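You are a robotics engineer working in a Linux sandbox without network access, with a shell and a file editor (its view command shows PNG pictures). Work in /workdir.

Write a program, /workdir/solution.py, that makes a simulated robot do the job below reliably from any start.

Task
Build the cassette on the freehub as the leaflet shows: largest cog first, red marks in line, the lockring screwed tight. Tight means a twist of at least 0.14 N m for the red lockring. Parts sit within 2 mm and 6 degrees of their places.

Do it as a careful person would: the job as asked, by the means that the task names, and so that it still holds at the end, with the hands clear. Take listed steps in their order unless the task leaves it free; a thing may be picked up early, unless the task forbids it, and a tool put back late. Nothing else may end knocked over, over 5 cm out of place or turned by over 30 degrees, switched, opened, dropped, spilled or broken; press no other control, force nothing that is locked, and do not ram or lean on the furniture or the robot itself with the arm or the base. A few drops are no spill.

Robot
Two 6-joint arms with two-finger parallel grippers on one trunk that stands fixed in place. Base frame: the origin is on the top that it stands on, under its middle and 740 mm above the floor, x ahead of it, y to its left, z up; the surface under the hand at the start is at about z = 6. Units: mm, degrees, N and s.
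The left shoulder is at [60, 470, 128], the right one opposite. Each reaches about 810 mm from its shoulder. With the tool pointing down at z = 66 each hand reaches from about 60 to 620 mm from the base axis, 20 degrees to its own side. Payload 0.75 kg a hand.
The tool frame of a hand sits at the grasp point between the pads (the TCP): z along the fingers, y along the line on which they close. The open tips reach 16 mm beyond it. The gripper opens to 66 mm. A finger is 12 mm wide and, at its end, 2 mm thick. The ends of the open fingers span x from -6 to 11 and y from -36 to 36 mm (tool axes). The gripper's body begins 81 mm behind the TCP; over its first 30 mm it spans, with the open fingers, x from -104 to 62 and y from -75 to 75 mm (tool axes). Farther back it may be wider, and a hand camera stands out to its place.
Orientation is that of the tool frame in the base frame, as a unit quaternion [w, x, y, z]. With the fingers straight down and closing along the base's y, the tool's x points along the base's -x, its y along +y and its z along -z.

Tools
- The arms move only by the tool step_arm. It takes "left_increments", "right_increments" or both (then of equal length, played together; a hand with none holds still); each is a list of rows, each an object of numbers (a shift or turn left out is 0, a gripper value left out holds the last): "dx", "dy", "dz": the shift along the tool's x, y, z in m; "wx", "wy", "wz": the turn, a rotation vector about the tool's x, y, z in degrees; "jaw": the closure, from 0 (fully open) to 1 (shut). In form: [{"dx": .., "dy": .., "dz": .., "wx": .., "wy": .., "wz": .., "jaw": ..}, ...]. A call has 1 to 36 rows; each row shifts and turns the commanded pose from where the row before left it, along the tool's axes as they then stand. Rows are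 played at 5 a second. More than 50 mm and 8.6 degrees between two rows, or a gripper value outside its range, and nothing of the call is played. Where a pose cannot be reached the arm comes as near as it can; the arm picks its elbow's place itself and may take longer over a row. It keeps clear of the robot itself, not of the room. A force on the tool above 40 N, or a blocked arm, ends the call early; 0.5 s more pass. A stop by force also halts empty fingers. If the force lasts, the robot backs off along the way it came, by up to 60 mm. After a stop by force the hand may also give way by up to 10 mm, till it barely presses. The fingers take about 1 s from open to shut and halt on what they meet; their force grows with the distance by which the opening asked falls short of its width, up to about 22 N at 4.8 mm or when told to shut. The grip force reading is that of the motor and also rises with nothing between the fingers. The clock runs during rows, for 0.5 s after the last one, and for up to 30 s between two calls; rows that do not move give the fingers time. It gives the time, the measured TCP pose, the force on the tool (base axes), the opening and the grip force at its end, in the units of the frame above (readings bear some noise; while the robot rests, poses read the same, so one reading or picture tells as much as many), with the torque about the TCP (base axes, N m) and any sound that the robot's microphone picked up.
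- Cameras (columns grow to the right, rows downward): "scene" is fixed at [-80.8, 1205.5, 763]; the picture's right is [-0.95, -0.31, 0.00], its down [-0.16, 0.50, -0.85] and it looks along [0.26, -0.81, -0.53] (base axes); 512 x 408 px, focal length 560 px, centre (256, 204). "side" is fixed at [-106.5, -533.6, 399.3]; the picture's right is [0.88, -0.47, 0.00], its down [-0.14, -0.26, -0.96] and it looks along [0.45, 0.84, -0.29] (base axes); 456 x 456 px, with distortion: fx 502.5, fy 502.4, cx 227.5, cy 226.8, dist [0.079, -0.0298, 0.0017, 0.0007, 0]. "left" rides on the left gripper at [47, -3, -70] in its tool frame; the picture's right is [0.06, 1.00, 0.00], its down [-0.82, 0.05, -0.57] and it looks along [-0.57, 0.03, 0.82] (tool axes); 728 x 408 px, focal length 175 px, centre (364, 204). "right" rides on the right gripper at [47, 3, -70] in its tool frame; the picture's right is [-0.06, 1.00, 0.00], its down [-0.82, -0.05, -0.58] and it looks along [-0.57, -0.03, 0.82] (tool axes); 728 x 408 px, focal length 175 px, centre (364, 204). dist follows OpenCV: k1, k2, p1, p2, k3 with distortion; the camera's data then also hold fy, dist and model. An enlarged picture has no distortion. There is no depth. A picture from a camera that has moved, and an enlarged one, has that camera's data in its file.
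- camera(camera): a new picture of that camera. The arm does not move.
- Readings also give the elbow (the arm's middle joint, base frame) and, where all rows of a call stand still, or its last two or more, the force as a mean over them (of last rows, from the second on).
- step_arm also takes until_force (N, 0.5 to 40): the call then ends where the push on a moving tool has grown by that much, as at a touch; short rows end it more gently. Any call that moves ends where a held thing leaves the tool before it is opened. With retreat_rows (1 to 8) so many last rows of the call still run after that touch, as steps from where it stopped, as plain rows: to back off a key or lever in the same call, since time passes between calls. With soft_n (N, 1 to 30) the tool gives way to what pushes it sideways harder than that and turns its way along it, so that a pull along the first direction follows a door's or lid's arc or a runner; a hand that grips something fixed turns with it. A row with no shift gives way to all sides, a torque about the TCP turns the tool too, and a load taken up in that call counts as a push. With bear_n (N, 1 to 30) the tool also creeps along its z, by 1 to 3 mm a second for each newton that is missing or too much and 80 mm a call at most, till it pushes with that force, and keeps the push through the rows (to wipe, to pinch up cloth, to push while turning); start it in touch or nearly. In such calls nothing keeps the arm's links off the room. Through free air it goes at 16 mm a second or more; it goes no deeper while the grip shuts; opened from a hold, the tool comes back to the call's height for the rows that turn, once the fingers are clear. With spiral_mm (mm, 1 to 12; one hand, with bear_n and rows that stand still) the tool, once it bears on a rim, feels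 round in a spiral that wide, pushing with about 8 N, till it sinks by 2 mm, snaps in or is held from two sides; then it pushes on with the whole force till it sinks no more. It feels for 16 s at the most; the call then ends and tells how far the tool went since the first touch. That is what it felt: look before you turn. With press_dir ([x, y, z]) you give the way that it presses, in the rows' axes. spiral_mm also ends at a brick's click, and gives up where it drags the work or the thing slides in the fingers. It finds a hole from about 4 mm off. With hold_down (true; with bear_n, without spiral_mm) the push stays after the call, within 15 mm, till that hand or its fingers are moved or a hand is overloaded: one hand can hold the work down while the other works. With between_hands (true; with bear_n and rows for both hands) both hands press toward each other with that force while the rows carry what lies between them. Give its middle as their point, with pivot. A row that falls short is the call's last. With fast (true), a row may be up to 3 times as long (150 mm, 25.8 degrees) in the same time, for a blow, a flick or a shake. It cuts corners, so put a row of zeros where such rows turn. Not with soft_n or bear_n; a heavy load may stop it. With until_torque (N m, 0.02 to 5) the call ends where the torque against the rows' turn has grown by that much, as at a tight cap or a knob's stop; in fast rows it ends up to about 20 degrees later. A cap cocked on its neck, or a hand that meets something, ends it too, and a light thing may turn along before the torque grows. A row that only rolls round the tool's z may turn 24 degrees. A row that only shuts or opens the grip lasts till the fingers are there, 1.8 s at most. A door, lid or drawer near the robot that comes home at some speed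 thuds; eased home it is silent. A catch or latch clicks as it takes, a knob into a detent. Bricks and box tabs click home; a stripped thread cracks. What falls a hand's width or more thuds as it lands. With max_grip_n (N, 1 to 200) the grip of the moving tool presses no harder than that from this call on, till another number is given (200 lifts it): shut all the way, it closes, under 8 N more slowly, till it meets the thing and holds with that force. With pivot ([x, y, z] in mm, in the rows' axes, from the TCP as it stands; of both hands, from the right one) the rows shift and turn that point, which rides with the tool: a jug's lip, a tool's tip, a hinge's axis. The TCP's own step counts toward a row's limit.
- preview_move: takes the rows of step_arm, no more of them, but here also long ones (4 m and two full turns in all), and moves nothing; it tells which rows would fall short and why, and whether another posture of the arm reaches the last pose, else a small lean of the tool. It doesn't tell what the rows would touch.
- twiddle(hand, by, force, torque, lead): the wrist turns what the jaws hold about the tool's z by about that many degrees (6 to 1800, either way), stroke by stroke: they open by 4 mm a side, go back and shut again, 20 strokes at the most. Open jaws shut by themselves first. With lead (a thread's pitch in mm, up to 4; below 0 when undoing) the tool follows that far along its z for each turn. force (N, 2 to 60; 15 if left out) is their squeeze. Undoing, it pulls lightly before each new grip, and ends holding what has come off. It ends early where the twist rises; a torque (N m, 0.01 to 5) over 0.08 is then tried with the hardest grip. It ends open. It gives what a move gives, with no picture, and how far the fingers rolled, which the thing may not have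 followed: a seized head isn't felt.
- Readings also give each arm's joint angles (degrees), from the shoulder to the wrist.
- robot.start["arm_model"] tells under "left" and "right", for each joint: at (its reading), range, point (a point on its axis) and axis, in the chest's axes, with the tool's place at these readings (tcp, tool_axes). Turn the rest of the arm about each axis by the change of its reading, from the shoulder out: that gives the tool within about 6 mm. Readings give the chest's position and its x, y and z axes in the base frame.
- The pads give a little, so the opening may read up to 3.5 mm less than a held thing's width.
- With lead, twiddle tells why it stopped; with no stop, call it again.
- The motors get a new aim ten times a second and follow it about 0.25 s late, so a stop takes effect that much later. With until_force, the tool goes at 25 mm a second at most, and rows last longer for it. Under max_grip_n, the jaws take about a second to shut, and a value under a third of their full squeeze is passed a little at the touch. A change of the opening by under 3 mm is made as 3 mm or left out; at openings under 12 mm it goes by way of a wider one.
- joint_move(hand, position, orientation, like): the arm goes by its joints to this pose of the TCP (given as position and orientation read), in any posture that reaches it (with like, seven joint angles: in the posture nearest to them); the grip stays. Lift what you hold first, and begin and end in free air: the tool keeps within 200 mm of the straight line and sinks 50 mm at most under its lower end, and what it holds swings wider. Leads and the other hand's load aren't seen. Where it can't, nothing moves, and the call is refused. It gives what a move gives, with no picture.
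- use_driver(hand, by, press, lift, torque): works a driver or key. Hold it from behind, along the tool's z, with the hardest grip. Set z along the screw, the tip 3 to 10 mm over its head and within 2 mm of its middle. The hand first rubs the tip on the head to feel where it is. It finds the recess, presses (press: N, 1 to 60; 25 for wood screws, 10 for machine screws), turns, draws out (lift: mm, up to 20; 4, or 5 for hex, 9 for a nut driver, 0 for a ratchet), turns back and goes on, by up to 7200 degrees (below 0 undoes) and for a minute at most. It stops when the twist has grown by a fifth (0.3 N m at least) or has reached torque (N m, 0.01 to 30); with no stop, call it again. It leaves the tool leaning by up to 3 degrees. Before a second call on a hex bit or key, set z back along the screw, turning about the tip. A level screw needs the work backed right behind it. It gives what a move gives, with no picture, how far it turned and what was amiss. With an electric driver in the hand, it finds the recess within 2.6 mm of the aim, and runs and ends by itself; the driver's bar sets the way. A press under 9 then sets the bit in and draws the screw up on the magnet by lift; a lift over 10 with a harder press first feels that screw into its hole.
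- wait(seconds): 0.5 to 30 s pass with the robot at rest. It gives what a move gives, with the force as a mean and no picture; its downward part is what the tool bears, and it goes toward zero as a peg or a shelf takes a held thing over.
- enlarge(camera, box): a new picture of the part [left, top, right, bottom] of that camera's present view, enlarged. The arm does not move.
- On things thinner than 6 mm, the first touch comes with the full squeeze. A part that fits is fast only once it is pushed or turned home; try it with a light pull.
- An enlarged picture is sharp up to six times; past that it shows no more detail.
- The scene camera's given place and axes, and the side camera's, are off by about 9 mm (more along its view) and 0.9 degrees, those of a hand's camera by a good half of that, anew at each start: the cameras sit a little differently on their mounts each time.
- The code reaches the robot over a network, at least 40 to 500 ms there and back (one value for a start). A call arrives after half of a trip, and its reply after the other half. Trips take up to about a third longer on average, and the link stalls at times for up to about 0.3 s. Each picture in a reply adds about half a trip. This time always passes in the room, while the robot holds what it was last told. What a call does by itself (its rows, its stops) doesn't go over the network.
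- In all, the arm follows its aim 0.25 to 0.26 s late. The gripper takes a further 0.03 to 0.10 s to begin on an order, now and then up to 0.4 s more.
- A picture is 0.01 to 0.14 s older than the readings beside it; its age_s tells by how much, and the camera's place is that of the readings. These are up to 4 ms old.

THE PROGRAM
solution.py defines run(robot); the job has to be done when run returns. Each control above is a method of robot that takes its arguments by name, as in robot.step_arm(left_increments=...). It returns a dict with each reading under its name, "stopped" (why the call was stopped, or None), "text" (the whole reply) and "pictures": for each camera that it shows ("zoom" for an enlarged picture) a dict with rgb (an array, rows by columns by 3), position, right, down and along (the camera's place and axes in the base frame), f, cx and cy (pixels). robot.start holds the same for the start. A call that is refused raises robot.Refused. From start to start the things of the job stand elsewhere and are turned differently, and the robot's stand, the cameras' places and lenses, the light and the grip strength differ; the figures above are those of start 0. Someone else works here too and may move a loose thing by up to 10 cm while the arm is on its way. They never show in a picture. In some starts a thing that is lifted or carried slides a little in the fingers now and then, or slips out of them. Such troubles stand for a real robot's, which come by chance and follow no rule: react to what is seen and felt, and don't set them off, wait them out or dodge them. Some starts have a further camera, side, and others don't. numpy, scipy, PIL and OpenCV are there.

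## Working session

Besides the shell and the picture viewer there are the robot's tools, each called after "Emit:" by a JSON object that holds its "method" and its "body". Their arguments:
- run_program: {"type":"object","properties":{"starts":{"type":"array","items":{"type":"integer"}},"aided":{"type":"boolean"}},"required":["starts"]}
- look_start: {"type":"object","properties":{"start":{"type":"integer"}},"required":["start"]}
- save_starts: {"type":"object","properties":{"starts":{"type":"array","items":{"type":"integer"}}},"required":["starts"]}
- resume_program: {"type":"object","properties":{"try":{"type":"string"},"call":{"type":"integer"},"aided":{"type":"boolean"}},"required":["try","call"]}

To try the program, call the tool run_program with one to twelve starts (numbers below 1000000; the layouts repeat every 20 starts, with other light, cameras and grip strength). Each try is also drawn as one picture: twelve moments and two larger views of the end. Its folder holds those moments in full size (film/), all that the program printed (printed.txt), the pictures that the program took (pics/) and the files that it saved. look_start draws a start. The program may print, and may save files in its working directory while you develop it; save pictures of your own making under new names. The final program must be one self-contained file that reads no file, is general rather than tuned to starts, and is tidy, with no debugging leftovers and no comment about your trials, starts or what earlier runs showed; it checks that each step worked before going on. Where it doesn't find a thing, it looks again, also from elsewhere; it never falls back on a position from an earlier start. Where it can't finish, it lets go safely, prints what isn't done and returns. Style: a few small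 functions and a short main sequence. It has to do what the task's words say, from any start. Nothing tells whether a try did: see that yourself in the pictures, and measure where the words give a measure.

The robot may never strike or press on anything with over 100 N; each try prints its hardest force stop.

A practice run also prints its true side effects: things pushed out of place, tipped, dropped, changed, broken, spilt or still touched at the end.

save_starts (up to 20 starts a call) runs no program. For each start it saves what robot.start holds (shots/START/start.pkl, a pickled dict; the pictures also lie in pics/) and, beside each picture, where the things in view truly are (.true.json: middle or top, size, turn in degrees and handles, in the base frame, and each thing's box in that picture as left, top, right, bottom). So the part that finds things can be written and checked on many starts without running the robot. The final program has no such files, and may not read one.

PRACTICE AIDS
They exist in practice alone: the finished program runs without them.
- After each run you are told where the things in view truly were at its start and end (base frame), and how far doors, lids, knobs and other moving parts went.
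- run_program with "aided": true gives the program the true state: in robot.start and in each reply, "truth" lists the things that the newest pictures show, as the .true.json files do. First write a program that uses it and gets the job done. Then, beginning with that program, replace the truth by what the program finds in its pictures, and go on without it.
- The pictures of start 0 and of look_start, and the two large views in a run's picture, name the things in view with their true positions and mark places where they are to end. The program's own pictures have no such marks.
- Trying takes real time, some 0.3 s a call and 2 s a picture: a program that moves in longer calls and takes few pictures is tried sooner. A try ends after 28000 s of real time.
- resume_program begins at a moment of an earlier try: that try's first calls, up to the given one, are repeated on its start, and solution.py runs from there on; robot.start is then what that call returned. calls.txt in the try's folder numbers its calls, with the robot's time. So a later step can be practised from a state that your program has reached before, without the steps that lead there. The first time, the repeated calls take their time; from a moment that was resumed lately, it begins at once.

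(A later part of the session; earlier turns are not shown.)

```bash
cd /workdir; cat v2/b_job.py
```

```text
TIPS = pose(TIP, DOWN)
VANTAGES = [(x, y) for x in (200, 330, 450) for y in (0, 200, 400)]
REST = {'left': pose([300, 400, 240], DOWN), 'right': pose([300, -330, 260], DOWN)}
WIDEST = 33
SLANT = 24
TWIST = 0.22


class Bench:
    """The freehub, the height of the stack on it, the parts that wait on their pegs, and all pegs."""

    def __init__(self):
        self.hub, self.top, self.stock, self.pegs = None, SEAT, [], []
        self.back, self.depot = np.inf, None

    def views(self, hand, near):
        """Overhead pictures, the nearest to a pose first, with the waiting parts blanked out."""
        for spot in sorted(VANTAGES, key=lambda spot: norm(spot - near[:2, 3])):
            hand.travel(pose([*spot, 200], DOWN))
            pic = hand.picture(hand.enlarged([182, 0, 546, 204]))
            for part, W in self.stock:
                pic.hide(apply(W, polar(part.radius - 2, ROUND)))
            yield pic, pose([*(pic.lens[:2, 3] + 80 * pic.lens[:2, 2]), 0])

    def take_stock(self, hand, parts):
        missing = list(parts)
        for pic, under in self.views(hand, self.hub):
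            for part in list(missing):
                W, share = pic.locate(part, under, 200, (), (22,), 1)
                if share > 0.85 and 10 < W[2, 3] < 32:
                    pic.hide(apply(W, polar(part.radius + 3, ROUND)))
                    if all(norm((W - peg)[:2, 3]) > 35 for peg in self.pegs):
                        LOG(' stock', part.name, V(W), round(share, 2))
                        missing.remove(part)
                        self.stock.append((part, W))
                        self.pegs.append(W)
            if not missing:
                break
        if not self.stock:
            raise Failure('no parts are in sight')
        self.stock.sort(key=lambda entry: -norm(entry[1][:3, 3] - hand.shoulder))
        self.back = max(W[0, 3] for W in self.pegs)

    def draw(self, part):
        """Strike a part off the stock, and give its pose; the freehub's if it is not in stock."""
        for i, (kind, W) in enumerate(self.stock):
            if kind == part:
                del self.stock[i]
                return pose(W[:3, 3])
        return self.hub

    def clearance(self, point, W):
        """How far a point is from the nearest higher thing, other than what stands in the middle of a pose."""
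        things = [(M, 19, 23) for M in self.pegs] + [(M, part.radius, 23) for part, M in self.stock]
        things += [(self.hub, 44, 5), (self.hub, 40 - (self.top - SEAT) / 2.4, TOP + self.top), (self.hub, 18, TOP)]
        return min([norm(point[:2] - M[:2, 3]) - radius for M, radius, top in things
                    if top > point[2] and norm(M[:2, 3] - W[:2, 3]) > 10] + [99])


def see_hub(hand, hub, span=6, guesses=(np.eye(4),)):
    """Look at the freehub from in front with an empty hand; gives the picture, the freehub's pose and its fit."""
    hand.travel(hub @ pose([-35, 0, 30]) @ inv(TIPS))
    pic = hand.look(hub, 46 + span, -FOOT)
    found, share = pic.fit(hub_outline, pic.search(hub_outline, hub, span, guesses)[0], (4, 4, 4, 3, 3, 3), 3)
    if share > 0.5:
        hub = hand.level(found)
        pic.lens = hand.tool @ hand.camera
    return pic, hub, share


def find_hub(hand, bench):
    for pic, under in bench.views(hand, hand.tool):
        W, share = pic.locate(HUB_FOOT, under, 200, (), (TOP + FOOT,), 1)
        if share > 0.6:
            hub = see_hub(hand, pose([*W[:2, 3], TOP]), 30, variants(range(-20, 21, 10), (3,), (-6, 0, 6)))[1]
            pic, hub, share = see_hub(hand, hub)
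            LOG('hub', V(hub), round(share, 2), snap='hub')
            if share > 0.6:
                return hub
    raise Failure('the freehub is not in sight')


def close_look(hand, bench, part, W, span=22):
    """Look at a part that is thought to lie near a pose."""
    height = max(W[2, 3], TOP * (norm(W[:2, 3] - bench.hub[:2, 3]) < 70)) + 45
    hand.travel(pose([*W[:2, 3], height]) @ inv(TIPS))
    pic = hand.look(W, part.radius + span + 3)
    found, share = pic.locate(part, W, span, (), (-5, 0, 5), 0.8)
    if share < 0.85:
        found, share = pic.locate(part, pose(W[:3, 3]), span, (15, 30, 45), (-12, -4, 4), 1)
    LOG('  found', V(found), round(share, 2), snap='found')
    if share < 0.7: KEEP('found', pic, part=part.name, W=W)
    return found if share > 0.55 else None


def guesses(hand, bench, part, near):
    """Where a part may lie: where it was last known, against the freehub, or anywhere else on the bench."""
    if near[2, 3] < 40:
        yield near
    for pic, under in bench.views(hand, near):
        pic.hide(apply(bench.hub, np.vstack([polar(21, ROUND, z) for z in (SEAT, bench.top)])))
        KEEP('scan', pic, part=part.name, under=under, hub=bench.hub, top=bench.top)
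        searches = [(under, 170, (), (3, 12, 21), 1), (under, 170, (15, 30), (10, 20), 1.4)]
        if norm(under[:2, 3] - bench.hub[:2, 3]) < 110:
            searches.append((bench.hub, 60, (15, 30, 45), range(-4, -56, -12), 1.4))
        for search in searches:
            W, share = pic.locate(part, *search)
            LOG('  scan', V(W), round(share, 2), snap='scan')
            if share > (0.45 if W[0, 3] < bench.back + 20 else 0.65):
                yield W


def find_depot(left, right, bench):
    """Show the right hand the shim's peg, on which it can later hand things over."""
    left.travel(REST['left'])
    W = next((W for part, W in bench.stock if part is SHIM), bench.pegs[0])
    seen = close_look(right, bench, SHIM, W, 35)
    bench.depot = W if seen is None else right.level(seen)
    right.back = bench.back - 15
    right.travel(REST['right'])


def fetch(left, right, bench, part, W):
    """Have the right hand bring a part to the depot; gives where to look for it next, or None if it is not there."""
    left.travel(REST['left'])
    W = close_look(right, bench, part, W, 55)
    held = None if W is None else take(right, bench, part, W, 7, 6)
    if held is not None:
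        W = pose(bench.depot[:3, 3] + [0, 0, part.height], turn(0, 0, 60))
        right.go(moved(right.tool, [-50, 0, 50]))
        set_down(right, part, W, held)
    right.travel(REST['right'])
    return W


def find(left, right, bench, part, near):
    """Where a part lies, brought within the left hand's reach if need be."""
    for _ in range(4):
        for W in guesses(left, bench, part, near):
            far = W[0, 3] > bench.back + 25 or W[1, 3] < 0 and tilt(left.within_reach(pose(W[:3, 3], DOWN))) > SLANT
            seen = fetch(left, right, bench, part, W) if far else close_look(left, bench, part, W, 30)
            if seen is not None and not far:
                return seen
            if seen is not None:
                near = seen
                break
    raise Failure(f'the {part.name} is not in sight')


def unpeg(hand, part, W):
    """Tip a cog up with one slanted finger and shove it half off its peg, so that a finger finds room in its bore."""
    face, across = TIPS @ pose([0, 33, 8]), turn(0, 0, bearing(W[:3, 3] - hand.shoulder))
    beside = lambda inward, up: pose(W[:3, 3], across) @ pose([0, part.radius + 4 - inward, up - 2], turn(-20, 0, 0))
    hand.go(beside(-12, 35) @ inv(face))
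    hand.settle(beside(-6, 17), face, 1.5, 2)
    seen, share = hand.see(part, W, 9, (), (-4, 0, 4))
    W = seen if share > 0.7 and tilt(seen) < 4 else W
    hand.settle(beside(-2.5, 7), face, 1.2, 2)
    hand.settle(beside(0, 0), face, 1, 1, 6)
    LOG('  under', offset(beside(0, 0), hand.tool @ face))
    hand.jaws(48, max_grip_n=3)
    for inward, up in ((0, 4), (1, 8), (8, 10), (18, 11), (10, 18)):
        hand.settle(beside(inward, up), face, 1.5, 1.2)
    hand.lift(20)
    hand.jaws(66)
    return W


def finger_ends(width):
    """The corners of both fingers' ends, from the middle between them."""
    return np.array([[x, y, 0] for x in (-5, 5) for y in (-width / 2 - 1, width / 2 + 1)])


def choose_grip(hand, bench, part, W, depth, caprice):
    """The frame of the fingertips in a part's own, across its rim or astride its wall; the jaws' gap; how deep to go."""
    wide = part.radius > WIDEST
    middle, gap = ((BORE + part.radius - 1) / 2, part.radius - BORE + 8) if wide else (0, 2 * part.radius + 12)
    floor = apply(W, polar(part.radius, ROUND, -part.height))[:, 2].min()
    options = []
    for way in range(-110, 111, 10):
        for side in (1, -1):
            G = W @ spin(0, 0, way) @ pose([0, side * middle, 0])
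            heading, slope = bearing(G[:3, 0]), np.degrees(np.arcsin(G[2, 1]))
            upright = pose(G[:3, 3], turn(0, 0, heading) @ turn(slope - np.clip(slope, -12, 12), 0, 0))
            tips = moved(G if wide and tilt(W) < 32 else upright, [0, 0, 30]) @ inv(TIPS)
            tips = hand.within_reach(tips, -tips[:3, 1]) @ TIPS
            tips[:3, 3] = G[:3, 3]
            ends = apply(tips, finger_ends(gap))
            room = ends[:, 2].min() - floor if floor < 12 else 99
            deep = min(depth, room + 1)
            cost = (abs(heading) + abs(way) * bool(part.teeth)) / 4 + 2 * tilt(inv(W) @ tips) + 8 * max(0, depth + 3 - room)
            cost += 3 * abs(slope) * (not wide) + sum(3 * max(0, 6 - bench.clearance(p - [0, 0, deep], W)) for p in ends)
            options.append((cost + 999 * (abs(heading) > 110 or tilt(tips) > 40) + caprice * np.random.rand(), inv(W) @ tips, gap, deep))
    return min(options, key=lambda option: option[0])[1:]


def in_hand(hand, part, held, pic=None):
    """See how a part now sits in the hand; None if it is not there."""
    pic = pic or hand.look(hand.tool @ held, part.radius + 12)
    W, share = pic.locate(part, hand.tool @ held, 5, (5, 10), (-6, -3, 0))
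    if share < 0.6:
        W, share = pic.locate(part, hand.tool @ held, 10, (12, 24, 36), range(-12, 7, 6), 0.8)
    return inv(hand.tool) @ W if hand.gap > 10 and share > 0.45 else None


def take(hand, bench, part, W, depth, caprice):
    """Pick a part up; gives its pose in the hand, or None."""
    grip, gap, depth = choose_grip(hand, bench, part, W, depth, caprice)
    over = lambda up, aside=0: moved(W @ grip, up * W[:3, 2] - aside * (W @ grip)[:3, 0] * [1, 1, 0])
    hand.go(over(30) @ inv(TIPS))
    hand.jaws(gap)
    for up, span, tilts, heights in ((14, 9, (5, 10), (-4, 0, 4)), (5, 3, (), (0,))):
        hand.settle(over(up), TIPS)
        seen, share = hand.see(part, W, span, tilts, heights)
        LOG('  near', V(seen), round(share, 2), 'grip', V(grip), snap='near' if up == 5 or share < 0.6 else None)
        if share < 0.5:
            KEEP('near', LAST['pic'], part=part.name, W=W)
            return None
        W = seen if part.teeth else seen @ spin(0, 0, bearing(W[:3, 0]) - bearing(seen[:3, 0]))
    if 29 < part.radius < WIDEST:
        hand.settle(over(5, 16), TIPS, 1.5, 2, 3)
        hand.settle(over(-depth, 16), TIPS, 1, 1)
    ok = hand.settle(over(-depth), TIPS, 1, 0.6, 6)
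    LOG('  down', ok, round(depth, 1), offset(over(-depth), hand.tool @ TIPS)[:3], hand.force)
    hand.jaws(0, max_grip_n=200)
    held, origin = inv(hand.tool) @ W, hand.tool
    if hand.gap > 10 and hand.lift(22, 5):
        held = in_hand(hand, part, held)
        if held is not None:
            LOG('  lifted', V(inv(TIPS) @ held), round(LAST['q'], 2), hand.gap, snap='lifted')
            return held @ spin(0, 0, 0 if part.teeth else bearing((hand.tool @ TIPS)[:3, 0]) - bearing((hand.tool @ held)[:3, 0]))
        hand.go(moved(origin, [0, 0, 6]))
    LOG('  no grip', hand.gap)
    let_go(hand)


def let_go(hand):
    hand.jaws(hand.gap + 18)
    hand.lift(20)
    hand.jaws(66)


def set_down(hand, part, W, held):
    hand.travel(moved(W, [0, 0, 25]) @ inv(held))
    seen = in_hand(hand, part, held)
    held = held if seen is None else seen
    hand.settle(moved(W, [0, 0, 12]), held, 1.5, 2)
    hand.settle(moved(W, [0, 0, 3]), held, 1.5, 1.5)
    LOG('  set down', V(hand.tool @ held), hand.force, hand.gap)
    let_go(hand)


def carry(hand, hub, part, held):
    """Carry a part low to the freehub's side and then up over it; False if it has left the hand."""
    for step in (25, 12, 8):
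        W = hand.tool @ held
        away = (W[:3, 3] - hub[:3, 3]) * [1, 1, 0]
        inward, low = -away * max(0, 1 - (part.radius + 60) / norm(away)), [0, 0, max(0, 68 - W[2, 3])]
        way = [moved(W, low), moved(W, inward + low), moved(W, inward + [0, 0, TOP + 32 + part.height - W[2, 3]])]
        there = hand.go(*[M @ inv(held) for M in way + [hub @ pose([0, 0, part.height + 32])]], step=step)
        if there or hand.gap < 10:
            return hand.gap > 10
    return False


def centre(hand, bench, part, held):
    """Centre a part just over the freehub; False if it is not seen in the hand."""
    hub, crown = bench.hub, cog(11).outline(None) + np.eye(10)[2] * bench.top
    over = lambda up: hub @ pose([0.15 * (not part.teeth), 0, part.height + up])
    outline = (lambda eye: np.vstack([hub_outline(eye), crown])) if part is LOCKRING else hub_outline
    hand.settle(over(12), held, 1, 2)
    for k in range(8):
        pic = hand.look(hub, 50, -FOOT)
        W, share = pic.fit(part.outline, hand.tool @ held, (1, 1, 1, 1, 1, 1 if part.teeth else 0.1), 1.5, part.rough)
        held = inv(hand.tool) @ W if k and share > 0.6 * part.clarity and hand.gap > 10 else in_hand(hand, part, held, pic)
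        KEEP('over', pic, part=part.name, W=W, hub=hub, k=k)
        if held is None:
            LOG('   unseen', hand.gap, snap='unseen')
            return False
        W = hand.tool @ held
        LOG('   held', V(inv(TIPS) @ held), round(LAST['q'], 2), snap='held' if k == 0 else None)
        body = apply(W, np.vstack([polar(part.radius + 0.5, ROUND, z) for z in (0, -min(part.height, 6))]))
        pic.hide(body) if part is LOCKRING else pic.hide(body, apply(W, polar(BORE, ROUND, -1)))
        guess = pic.search(outline, hub, 8, variants(heights=(-3, 0, 3)))[0] if k == 0 else hub
        hub, seen = pic.fit(outline, guess, (2, 2, 2, 1, 1, 0.5))
        tips = apply(inv(held), TIP + np.outer([1, -1], [0, hand.gap / 2, 0]))
        up = 1.5 + max([0] + [-z - part.height for x, y, z in tips if np.hypot(x, y) < 17])
        if k and part in (SHIM, SPACER) and norm((W - hub)[:2, 3]) < 1.3:
            up = -0.4
        miss, slack = offset(W, over(up)), 0.45 if part is LOCKRING else 0.25 if part.teeth else 0.3
        LOG('   hub', V(hub), round(seen, 2), 'miss', miss, CALLS[0], snap='hubtop' if k == 1 else None)
        if norm(miss[:2]) < slack and abs(miss[2]) < 1.3 and norm(miss[3:]) < 2.5:
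            break
        hand.ease(over(up), held, slack - 0.1) if k else hand.settle(over(up), held, 0.7, 1, 7)
    LOG('  RELEASE', part.name, miss, 'up', round(up, 1), 'tool', V(hand.tool @ TIPS)[3:], k)
    return True


def inspect(hand, bench, part):
    """Look at the freehub. Gives whether the part is seated, and else the pose in which it hangs on it, if it does."""
    pic, bench.hub, share = see_hub(hand, bench.hub)
    hub, top = bench.hub, bench.top + part.height
    KEEP('seat', pic, part=part.name, hub=hub, top=top)
    LOG('  hub', V(hub), round(share, 2))
    if part is LOCKRING:
        W, share = pic.locate(part, hub, 12, (6, 12, 18), range(4, 15, 2), 0.7)
        LOG('  LOCK', V(inv(hub) @ W), round(share, 2), snap='lock')
        miss = offset(W, hub)
        return share > 0.55 and norm(miss[:2]) < 2.5 and miss[2] < 8.5 and tilt(W) < 5, W if share > 0.55 else None
    whole, seat = pic.image.copy(), hub @ pose([0, 0, top])
    pic.hide(apply(hub, np.vstack([polar(17.3, ROUND), polar(17.3, ROUND, top)])))
    W = pic.search(part.outline, seat, 0, variants(tooth_turns(part)))[0]
    W, share = pic.fit(part.outline, W, (0.4, 0.4, 1.5, 1, 1, 3 if part.teeth else 0.1), 1)
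    LOG('  SEAT', part.name, V(inv(seat) @ W), round(share, 2), snap='seat')
    if share > (0.4 if part.teeth else 0.2) and abs(W[2, 3] - seat[2, 3]) < 1.5 and tilt(W) < 2:
        return True, W
    pic.image = whole
    W, share = pic.locate(part, hub, 3, (9, 18), np.arange(2, top - 1, -3), 0.7)
    if share < 0.65:
        steep = pic.locate(part, hub, 15, (15, 30, 45), (1, -5, -11), 1)
        W, share = max((W, share), steep, key=lambda found: found[1])
    LOG('  HUNG', V(inv(hub) @ W), round(share, 2), snap='hung')
    return False, W if share > 0.45 else None


def slope_frame(hub, W):
    """A level frame on the freehub's top whose y runs up or down the slope of a pose, and the way uphill."""
    way = bearing(W[2, :2] @ W[:2, :2].T if tilt(W) > 2 else (hub - W)[:2, 3])
    return pose(hub[:3, 3], turn(0, 0, way % 180 - 90)), polar(1, [way])[0]


def spread(hand, hub, W):
    """Open the fingers within a part that has caught on the freehub's top, and so draw its high side over the rim."""
    frame, uphill = slope_frame(hub, W)
    hand.go(moved(frame, [0, 0, 45]) @ inv(TIPS))
    hand.jaws(4)
    hand.settle(moved(frame, -4 * uphill + [0, 0, 8]), TIPS, 1.5, 2)
    hand.settle(moved(frame, [0, 0, 1.2]), TIPS, 0.8, 0.5, 6)
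    LOG('  spread', offset(frame, hand.tool @ TIPS)[:3], hand.force)
    hand.jaws(31)
    hand.lift(20)


def press(hand, bench, part, W):
    """Level a part that hangs askew with two fingertips, drawing it toward its high side and turning it into line."""
    hub, (frame, uphill) = bench.hub, slope_frame(bench.hub, W)
    twist = np.clip(1.3 * bearing((inv(W) @ hub)[:3, 0]), -20, 20) * bool(part.teeth)
    W = W if part.teeth else moved(frame, [0, 0, np.clip((W - hub)[2, 3], bench.top, -4)])
    off = norm((hub - W)[:2, 3]) + bool(part.teeth)
    over = lambda z, aside, turned=0: pose(W[:3, 3] + aside * uphill + [0, 0, z], turn(0, 0, turned) @ frame[:3, :3])
    above = max(28, hub[2, 3] - W[2, 3] + 10)
    hand.jaws(np.clip(2 * part.radius - 16, 38, 46))
    hand.go(over(above + 8, 0) @ inv(TIPS))
    hand.settle(over(14, 0), TIPS, 1.5, 2)
    if part.teeth:
        seen, share = hand.see(part, W, 6)
        W = moved(W, seen[:3, 3] - W[:3, 3]) if share > 0.5 else W
    lowest = max(-3, hub[2, 3] + bench.top + part.height - W[2, 3])
    for z, aside, turned in ((7, -1, 0), (1.5, 0, 0), (0, off + 0.5, 0), (lowest, off, twist)):
        hand.settle(over(z, aside, turned), TIPS, 1, 1, 3)
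        LOG('  press', round(z, 1), offset(over(z, aside, turned), hand.tool @ TIPS)[:3], hand.force)
    hand.go(over(above, 0) @ inv(TIPS))


def tighten(hand, W):
    """Screw the lockring home, stroke by stroke; True once it stands the full twist without turning on."""
    grip, turned = pose([2, 0, TIP[2]], DOWN), 0
    over = lambda up: pose(W[:3, 3] + [0, 0, up], turn(0, 0, bearing((hand.tool @ TIPS)[:3, 0])))
    hand.go(over(12) @ inv(grip))
    for _ in range(9):
        hand.jaws(54)
        hand.roll(hand.joints[-1] - 140, 22)
        for up in (2, -4.5) if turned == 0 else (-4.5,):
            seen, share = hand.see(LOCKRING, W, 5, (), (-2, 0, 2))
            W = seen if share > 0.6 else W
            hand.settle(over(up), grip, 0.8, 0.6, 6)
        hand.jaws(0, max_grip_n=200)
        before, gap = hand.joints[-1], hand.gap
        firm = not hand.roll(24, 3, until_torque=TWIST)
        LOG(' stroke', V(W), round(share, 2), gap, firm, before - hand.joints[-1], hand.reply['left_wrist_torque'], hand.force, txt(hand.reply), snap='stroke')
        if firm and turned > 540 and hand.gap > 30:
            return True
        hand.roll(255, 12, until_torque=TWIST)
        turned += before - hand.joints[-1]
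        LOG('  turned', turned, hand.reply['left_wrist_torque'], hand.force, txt(hand.reply))
    return False


def fit_part(left, right, bench, part):
    """Get one part onto the stack; gives its pose there."""
    near, hung = bench.draw(part), None
    for attempt in range(10):
        LOG(part.name, attempt, left.reply['time'], CALLS[0])
        near = find(left, right, bench, part, near) if hung is None else hung
        peg = min(range(len(bench.pegs)), key=lambda i: norm(bench.pegs[i] - pose(near[:3, 3])))
        if part.radius > WIDEST and norm((bench.pegs[peg] - near)[:2, 3]) < (25 if tilt(near) < 4 else 14):
            bench.pegs[peg] = pose(unpeg(left, part, near if tilt(near) < 4 else bench.pegs[peg])[:3, 3])
            near = bench.pegs[peg] @ spin(0, 0, bearing(near[:3, 3] - left.shoulder)) @ pose([0, -23, -2], turn(20, 0, 0))
            continue
        depth = 4.5 if part.radius > WIDEST else np.clip(part.height - bench.top, 3, 8)
        held = take(left, bench, part, near, depth, 6 * attempt)
        if held is None and hung is None:
            continue
        if held is not None:
            if carry(left, bench.hub, part, held) and centre(left, bench, part, held) or left.gap < 10:
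                near = left.tool
                let_go(left)
            else:
                set_down(left, part, near, held)
        for presses in range(7):
            seated, hung = inspect(left, bench, part)
            if seated:
                bench.top = (hung - bench.hub)[2, 3] if part.teeth else bench.top + part.height - 0.1
                return hung
            unseen = hung is None and (presses > 1 or norm((near - bench.hub)[:2, 3]) > 45)
            if unseen or part is LOCKRING or presses == 6:
                break
            W = bench.hub @ pose([0, 0, -4], turn(0, -15, 0)) if hung is None else hung
            W = moved(W, 0, [0, 0, 90 * (presses % 2) * (hung is None or not part.teeth)])
            caught = hung is None or tilt(W) > 25 or norm((W - bench.hub)[:2, 3]) > 5
            if caught or not part.teeth:
                spread(left, bench.hub, W)
            if not caught or not part.teeth:
                press(left, bench, part, W)
            left.jaws(66)
    raise Failure(f'the {part.name} does not go on')


def screw_on(left, right, bench):
    tight = tighten(left, fit_part(left, right, bench, LOCKRING))
    let_go(left)
    left.roll(left.joints[-1] - 45, 22)
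    if not tight:
        raise Failure('the lockring does not get tight')
    LOG('  final', inspect(left, bench, LOCKRING)[0])


def run(robot):
    left, right, bench = Hand(robot, 'left'), Hand(robot, 'right', 580), Bench()
    left.calibrate()
    right.calibrate()
    try:
        right.travel(REST['right'])
        bench.hub = find_hub(left, bench)
        parts = [SHIM] + [part for teeth in range(19, 10, -1) for part in (cog(teeth), SPACER)][:-1]
        bench.take_stock(left, parts)
        find_depot(left, right, bench)
        for part in parts[:PARTS[0]]:
            fit_part(left, right, bench, part)
        screw_on(left, right, bench)
        left.travel(REST['left'])
        LOG('DONE', left.reply['time'], CALLS[0])
    except Failure as failure:
        LOG('FAILED', failure)
```

```bash
cd /workdir; cat v2/dbg.py v2/x5.py v2/x6.py v2/ed.py v2/sm.py v2/lg.sh v2/seg.sh dev/grid.py; ls runs | tail -20; nproc
```

```text
# ---------------- dev only
import pickle, time, sys
np.set_printoptions(precision=2, suppress=True, linewidth=200)
LAST={}; COUNT=[0]; VERB=[0]; CALLS=[0]
def V(M): return offset(M,np.eye(4))
_fit=Picture.fit
def _dfit(self,outline,W,*a,**k):
    W2,q=_fit(self,outline,W,*a,**k); LAST.update(pic=self,outline=outline,W=W2,q=q); return W2,q
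Picture.fit=_dfit
_init=Picture.__init__
def _dinit(self,shot,lens): _init(self,shot,lens); self.raw=shot['rgb']
Picture.__init__=_dinit
def overlay(pic,outline,W,im=None):
    if im is None:
        im=pic.raw[...,::-1].copy(); m=np.isnan(pic.image[...,0]); im[m]=(im[m]*.7+[40,0,0]).astype('u1')
    e=outline(apply(inv(W),pic.lens[:3,3])); u,n,at,seen,found,glow=pic.edges(e,W,2)
    for (x,y),g,s in zip(u,found&(abs(at)<1),seen):
        if s and 0<=x<im.shape[1]-1 and 0<=y<im.shape[0]-1: cv2.circle(im,(int(round(x)),int(round(y))),1,(0,255,0) if g else (255,0,255),-1)
    return im
_locate=Picture.locate
def _dlocate(self,part,*a,**k):
    W,q=_locate(self,part,*a,**k); LAST.update(pic=self,outline=part.outline,W=W,q=q); return W,q
Picture.locate=_dlocate
def snap(name):
    COUNT[0]+=1; cv2.imwrite(f'{COUNT[0]:03d}_{name}.jpg',overlay(LAST['pic'],LAST['outline'],LAST['W']))
def side(robot,name,X,half=60,cam='side'):
    if cam not in robot.start['pictures']: cam='scene'
    w=robot.start['pictures'][cam]; p=Picture(w,lens_pose(w)); u=p.pixels(np.array(X,float)); h=half*w['f']/norm(p.lens[:3,3]-X); H,W=w['rgb'].shape[:2]
    r=robot.enlarge(camera=cam,box=[int(v) for v in (max(0,u[0]-h),max(0,u[1]-h),min(W,u[0]+h),min(H,u[1]+h))])
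    COUNT[0]+=1; cv2.imwrite(f'{COUNT[0]:03d}_{name}.jpg',r['pictures']['zoom']['rgb'][...,::-1])
    return r
_note=Hand.note
def _dnote(self,reply):
    self.reply=reply; CALLS[0]+=1
    if reply.get('stopped'): LOG('   STOP',self.side,reply['stopped'],reply[self.side+'_position'])
    r=_note(self,reply)
    if hasattr(self,'aim'):
        with open('trace.pkl','ab') as f: pickle.dump((self.side,reply['time'],self.aim,self.read,self.joints,self.force,self.gap,self.jacobian(),sys._getframe(2).f_code.co_name),f)
    return r
Hand.note=_dnote
def txt(r): return [l for l in r['text'].split('\n') if not l.startswith(('left','right','chest','time'))]
def state(h,tag):
    r=h.reply; s=h.side
    print(tag,'t',r['time'],'p',h.read[:3,3],'lag',offset(h.read,h.aim),'F',r[s+'_wrist_force'],'gap',h.gap,r[s+'_finger_force'],txt(r))
def pack(pic): return dict(jpg=cv2.imencode('.png',pic.raw)[1],mask=cv2.imencode('.png',np.isnan(pic.image[...,0]).astype('u1'))[1],f=pic.f,centre=pic.centre,lens=pic.lens)
def unpack(d):
    p=Picture(dict(rgb=cv2.imdecode(d['jpg'],1),f=d['f'],cx=d['centre'][0]+.5,cy=d['centre'][1]+.5),d['lens']); p.image[cv2.imdecode(d['mask'],0)>0]=np.nan; return p
def keep(tag,pic,**kw):
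    with open('kept.pkl','ab') as f: pickle.dump(dict(tag=tag,pic=pack(pic),**kw),f)
def kept(path):
    out=[]
    with open(path,'rb') as f:
        while True:
            try: out.append(pickle.load(f))
            except EOFError: return out
_snap=snap
def LOG(*a,snap=None):
    if snap: _snap(snap)
    with open('log.txt','a') as f: print(*a,f'#{COUNT[0]}' if snap else '',file=f)
KEEP=keep
PARTS=[99]
_fp=fit_part
def fit_part(l,r,b,p):
    if p is not LOCKRING: return _fp(l,r,b,p)
    b.top=-2; return _fp(l,r,b,p)
PARTS[0]=1
def run(robot):
    left, right, bench = Hand(robot, 'left'), Hand(robot, 'right', 580), Bench()
    left.calibrate()
    try:
        right.travel(REST['right'])
        bench.hub = find_hub(left, bench)
        parts = [SHIM] + [part for teeth in range(19, 10, -1) for part in (cog(teeth), SPACER)][:-1]
        bench.take_stock(left, parts)
        bench.depot = bench.pegs[0]
        for part in parts[1:8:2]:
            fit_part(left, right, bench, part)
        LOG('DONE', left.reply['time'], CALLS[0])
    except Failure as failure:
        LOG('FAILED', failure)
class Ed:
    def __init__(s,f): s.f='/workdir/v2/'+f; s.t=open(s.f).read()
    def __call__(s,x,y):
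        assert s.t.count(x)==1,(s.t.count(x),x); s.t=s.t.replace(x,y); open(s.f,'w').write(s.t)
a=Ed('a_base.py'); b=Ed('b_job.py')
import sys,re,glob
def nums(l): return [float(x) for x in re.findall(r'-?\d+\.\d*',l[l.index('['):l.index(']')])]
for d in sorted(glob.glob(f'/workdir/runs/{sys.argv[1]}_start*'),key=lambda d:int(d.split('start')[1])):
    print('==',d[14:]); out=[]; t=''
    for l in open(d+'/log.txt'):
        n=re.search(r'#(\d+)',l); n='#'+n.group(1) if n else ''
        m=re.match(r'(\d+-tooth cog|spacer|gold shim|lockring) (\d+) ([\d.]+) (\d+)',l); s=l.strip()
        if m:
            if m.group(2)=='0': out.append(['\n'+m.group(1)[:2],'c'+m.group(4)])
            else: out[-1].append('|')
        elif not out:
            if s.startswith(('STOP','FAIL')): print(s[:100])
        elif s.startswith('lifted'): v=nums(l); out[-1].append(f'z{v[2]:.1f}'+(f'/t{(v[3]**2+v[4]**2)**.5:.0f}' if abs(v[3])+abs(v[4])>3 else ''))
        elif s.startswith('no grip'): out[-1].append('NOGRIP')
        elif s.startswith('STOP'): out[-1].append('DROP' if 'left the tool' in s else 'TQ' if 'torque' in s else 'STOP:'+s[36:60])
        elif s.startswith('RELEASE'): v=nums(l); out[-1].append(f'm{(v[0]**2+v[1]**2)**.5:.2f}k{s.split()[-1]}')
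        elif s.startswith('SEAT'): out[-1].append('s'+l[l.index(']')+1:].split()[0]+n)
        elif s.startswith('HUNG'): v=nums(l); out[-1].append(f'H({v[0]:.0f},{v[1]:.0f},{v[2]:.0f},t{(v[3]**2+v[4]**2)**.5:.0f})'+l[l.index(']')+1:].split()[0])
        elif s.startswith('press 7'): out[-1].append('PRESS')
        elif s.startswith('spread'): out[-1].append('SPREAD')
        elif s.startswith('set down'): out[-1].append('SETDOWN')
        elif s.startswith('LAG'): out[-1].append('LAG')
        elif s.startswith('scan') and float(l[l.index(']')+1:].split()[0])>.44: out[-1].append('scan'+l[l.index(']')+1:].split()[0]+n)
        elif s.startswith(('found','near')) and float(l[l.index(']')+1:].split()[0])<.65: out[-1].append(s[:4]+l[l.index(']')+1:].split()[0]+n)
        elif s.startswith(('FAILED','DONE','!')): out.append(['\n'+s])
    quiet=len(sys.argv)>2
    for o in out:
        line=' '.join(o)
        if quiet and len(o)==5 and o[4][0]=='s': print(o[0][1:]+'✓',end=' ')
        else: print(line if not quiet else line+'\n',end='')
    print()
# lg.sh run pattern : filtered logs of a run's tries
for d in /workdir/runs/$1_start*; do echo "== $d"; grep -E "$2" $d/log.txt | sed -E 's/ +/ /g; s/\[ /[/g' | cut -c1-${3:-120}; done
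# seg.sh run start from-regex nth count
awk -v re="$3" -v n=$4 -v c=$5 '$0~re{k++} k>=n&&c-->0' /workdir/runs/$1_start$2/log.txt | sed -E 's/ +/ /g; s/\[ /[/g; s/stopped in row/row/; s/the commanded pose is now the measured one//' | cut -c1-${6:-125}
import sys, cv2, numpy as np
# grid.py out cols height files...
out,k,h=sys.argv[1],int(sys.argv[2]),int(sys.argv[3])
ims=[]
for f in sys.argv[4:]:
    rot=f.endswith('@'); f=f.rstrip('@')
    im=cv2.imread(f if f.endswith('.png') or f.endswith('.jpg') else f+'.png')
    if rot: im=cv2.rotate(im,cv2.ROTATE_180)
    im=cv2.resize(im,None,fx=h/im.shape[0],fy=h/im.shape[0],interpolation=cv2.INTER_AREA if h<im.shape[0] else cv2.INTER_CUBIC)
    cv2.putText(im,f.split('/')[-1][:28],(3,14),0,0.5,(255,0,255),1); ims.append(im[:h])
rows=[np.hstack(ims[i:i+k]) for i in range(0,len(ims),k)]
W=max(r.shape[1] for r in rows)
cv2.imwrite('/workdir/view/'+out+'.png',np.vstack([np.pad(r,((0,0),(0,W-r.shape[1]),(0,0))) for r in rows]))
040_start2
040_start3
040_start4
040_start5
040_start6
040_start7
040_start8
040_start9
041_start10
041_start11
041_start12
041_start13
041_start14
041_start15
041_start16
041_start17
041_start18
041_start19
041_start2
041_start6
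2
```

View /workdir/start0/pics/000_scene.png

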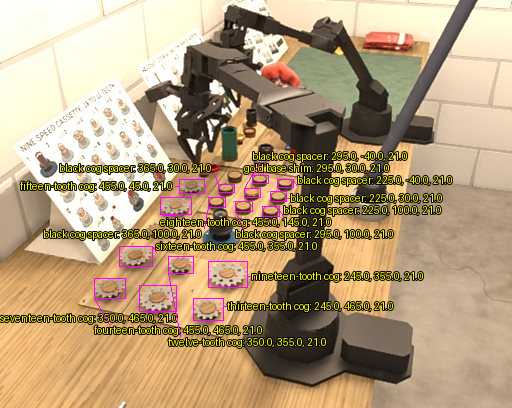

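```bash
cd /workdir; cat runs/041_start15/log.txt; ls runs/041_start15 runs/041_start15/pics | head -40; sh v2/seg.sh 041 16 "stroke" 1 30 200
```

```text
hub [295.25 190.2   71.8    0.     0.     0.  ] 0.36 #1
hub [286.49 197.    71.8    0.     0.     0.  ] 0.35 #2
hub [277.31 184.53  71.8    0.     0.     0.  ] 0.06 #3
FAILED the freehub is not in sight 
runs/041_start15:
001_hub.jpg
002_hub.jpg
003_hub.jpg
calls.txt
film
film.png
log.txt
pics
printed.txt
solution.py
trace.pkl

runs/041_start15/pics:
000_left.json
000_left.png
000_right.json
000_right.png
000_scene.json
000_scene.png
000_side.json
000_side.png
001_left.json
001_left.png
002_zoom.json
002_zoom.png
003_right.json
003_right.png
004_zoom.json
004_zoom.png
008_zoom.json
008_zoom.png
010_zoom.json
010_zoom.png
013_zoom.json
013_zoom.png
015_zoom.json
015_zoom.png
018_zoom.json
018_zoom.png
 stroke [309.32 215.69 78.93 -0.36 -0.23 1.81] 0.94 38.1 False 23.200000000000003 [0.25, 0.35, 0.09] [1.5 -0.5 6.3] [] #36
 turned 278.20000000000005 [0.1, 0.08, 0.09] [0.6 -1.5 8.8] [] 
 stroke [309.25 215.91 78.59 -0.27 -0.05 1.81] 0.9 37.8 False 23.099999999999994 [0.25, 0.27, 0.11] [6.3 -4.1 -0.6] [] #37
 turned 556.5 [0.19, 0.24, 0.07] [6.8 -7.7 -1.1] [] 
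 stroke [309.48 215.78 77.6 -0.45 -0.21 1.81] 0.89 37.8 False 23.89999999999999 [-0.1, -0.06, 0.1] [-5.2 4.4 -0.3] [] #38
 turned 835.5 [0.07, -0.04, 0.05] [-2.9 0.5 2.2] [] 
 stroke [309.32 215.91 76.95 -0.25 -0.11 1.81] 0.87 38.1 False 23.5 [0.1, 0.29, 0.05] [-0.8 0.6 -0.5] [] #39
 turned 1113.7 [0.04, 0.04, 0.17] [4.7 -4.4 0.5] [] 
 stroke [309.26 215.92 76.08 -0.11 -0.17 1.81] 0.91 38.1 False 22.200000000000003 [0.18, 0.31, 0.26] [11.7 -8.6 0.1] [] #40
 STOP left row 7 (left hand): the held thing left the tool;  [313.6, 222.3, 93.9] 
 turned 1211.7 [0.03, 0.15, 0.0] [-1.9 1.8 -0.4] ['row 7 (left hand): the held thing left the tool; '] 
 stroke [309.29 215.34 76.16 -0.69 -0.23 1.81] 1.08 38.1 False 22.299999999999997 [0.07, 0.24, 0.29] [1.1 0.1 5.5] [] #41
 STOP left row 12 (left hand): the held thing left the tool;  [310.5, 217.2, 88.6] 
 turned 1366.1000000000001 [-0.26, -0.3, 0.02] [0.6 -0.9 3.7] ['row 12 (left hand): the held thing left the tool; '] 
 stroke [309.34 214.95 78.06 -1.66 -0.23 1.81] 0.9 0.0 False 23.900000000000006 [0.1, -0.03, -0.04] [-6.3 9.9 3.8] [] #42
 turned 1644.2000000000003 [-0.28, -0.22, 0.11] [-6.3 6. 4. ] [] 
 stroke [309.57 215.2 78.26 -0.64 0.25 1.8 ] 0.74 0.0 False 23.900000000000006 [0.17, 0.26, 0.03] [0.4 -0.7 0.3] [] #43
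 turned 1922.8000000000002 [0.14, 0.27, 0.04] [-0.7 0.8 0. ] [] 
 stroke [309.46 215.06 79.14 -0.75 -0.09 1.81] 0.83 0.0 False 23.900000000000006 [-0.1, 0.0, 0.0] [-4.6 5. -0.7] [] #44
 turned 2201.8 [0.24, 0.34, 0.03] [1.7 -2.3 1.5] [] 
FAILED the lockring does not get tight 
```

```bash
cd /workdir; python dev/grid.py out 3 330 runs/041_start15/pics/001_left.png runs/041_start15/pics/002_zoom.png runs/041_start15/pics/008_zoom.png runs/041_start15/pics/010_zoom.png runs/041_start15/001_hub.jpg runs/041_start15/002_hub.jpg; cat runs/041_start15/calls.txt | cut -c1-100 | head -30
```

```text
1 0.1 s camera
2 0.8 s enlarge
3 1.1 s camera
4 1.7 s enlarge
5 5.0 s step_arm
6 7.0 s step_arm
7 7.2 s enlarge
8 9.6 s step_arm
9 9.9 s enlarge
10 14.1 s step_arm
11 14.3 s enlarge
12 17.2 s step_arm
13 17.5 s enlarge
14 20.7 s step_arm
15 20.9 s enlarge
16 23.5 s step_arm
17 23.8 s enlarge
18 27.6 s step_arm
19 27.8 s enlarge
20 30.0 s step_arm
21 30.2 s enlarge
22 34.6 s step_arm
23 34.9 s enlarge
24 38.0 s step_arm
25 38.2 s enlarge
26 42.6 s step_arm
27 42.8 s enlarge
28 45.2 s step_arm
29 45.4 s enlarge
30 48.8 s step_arm
```

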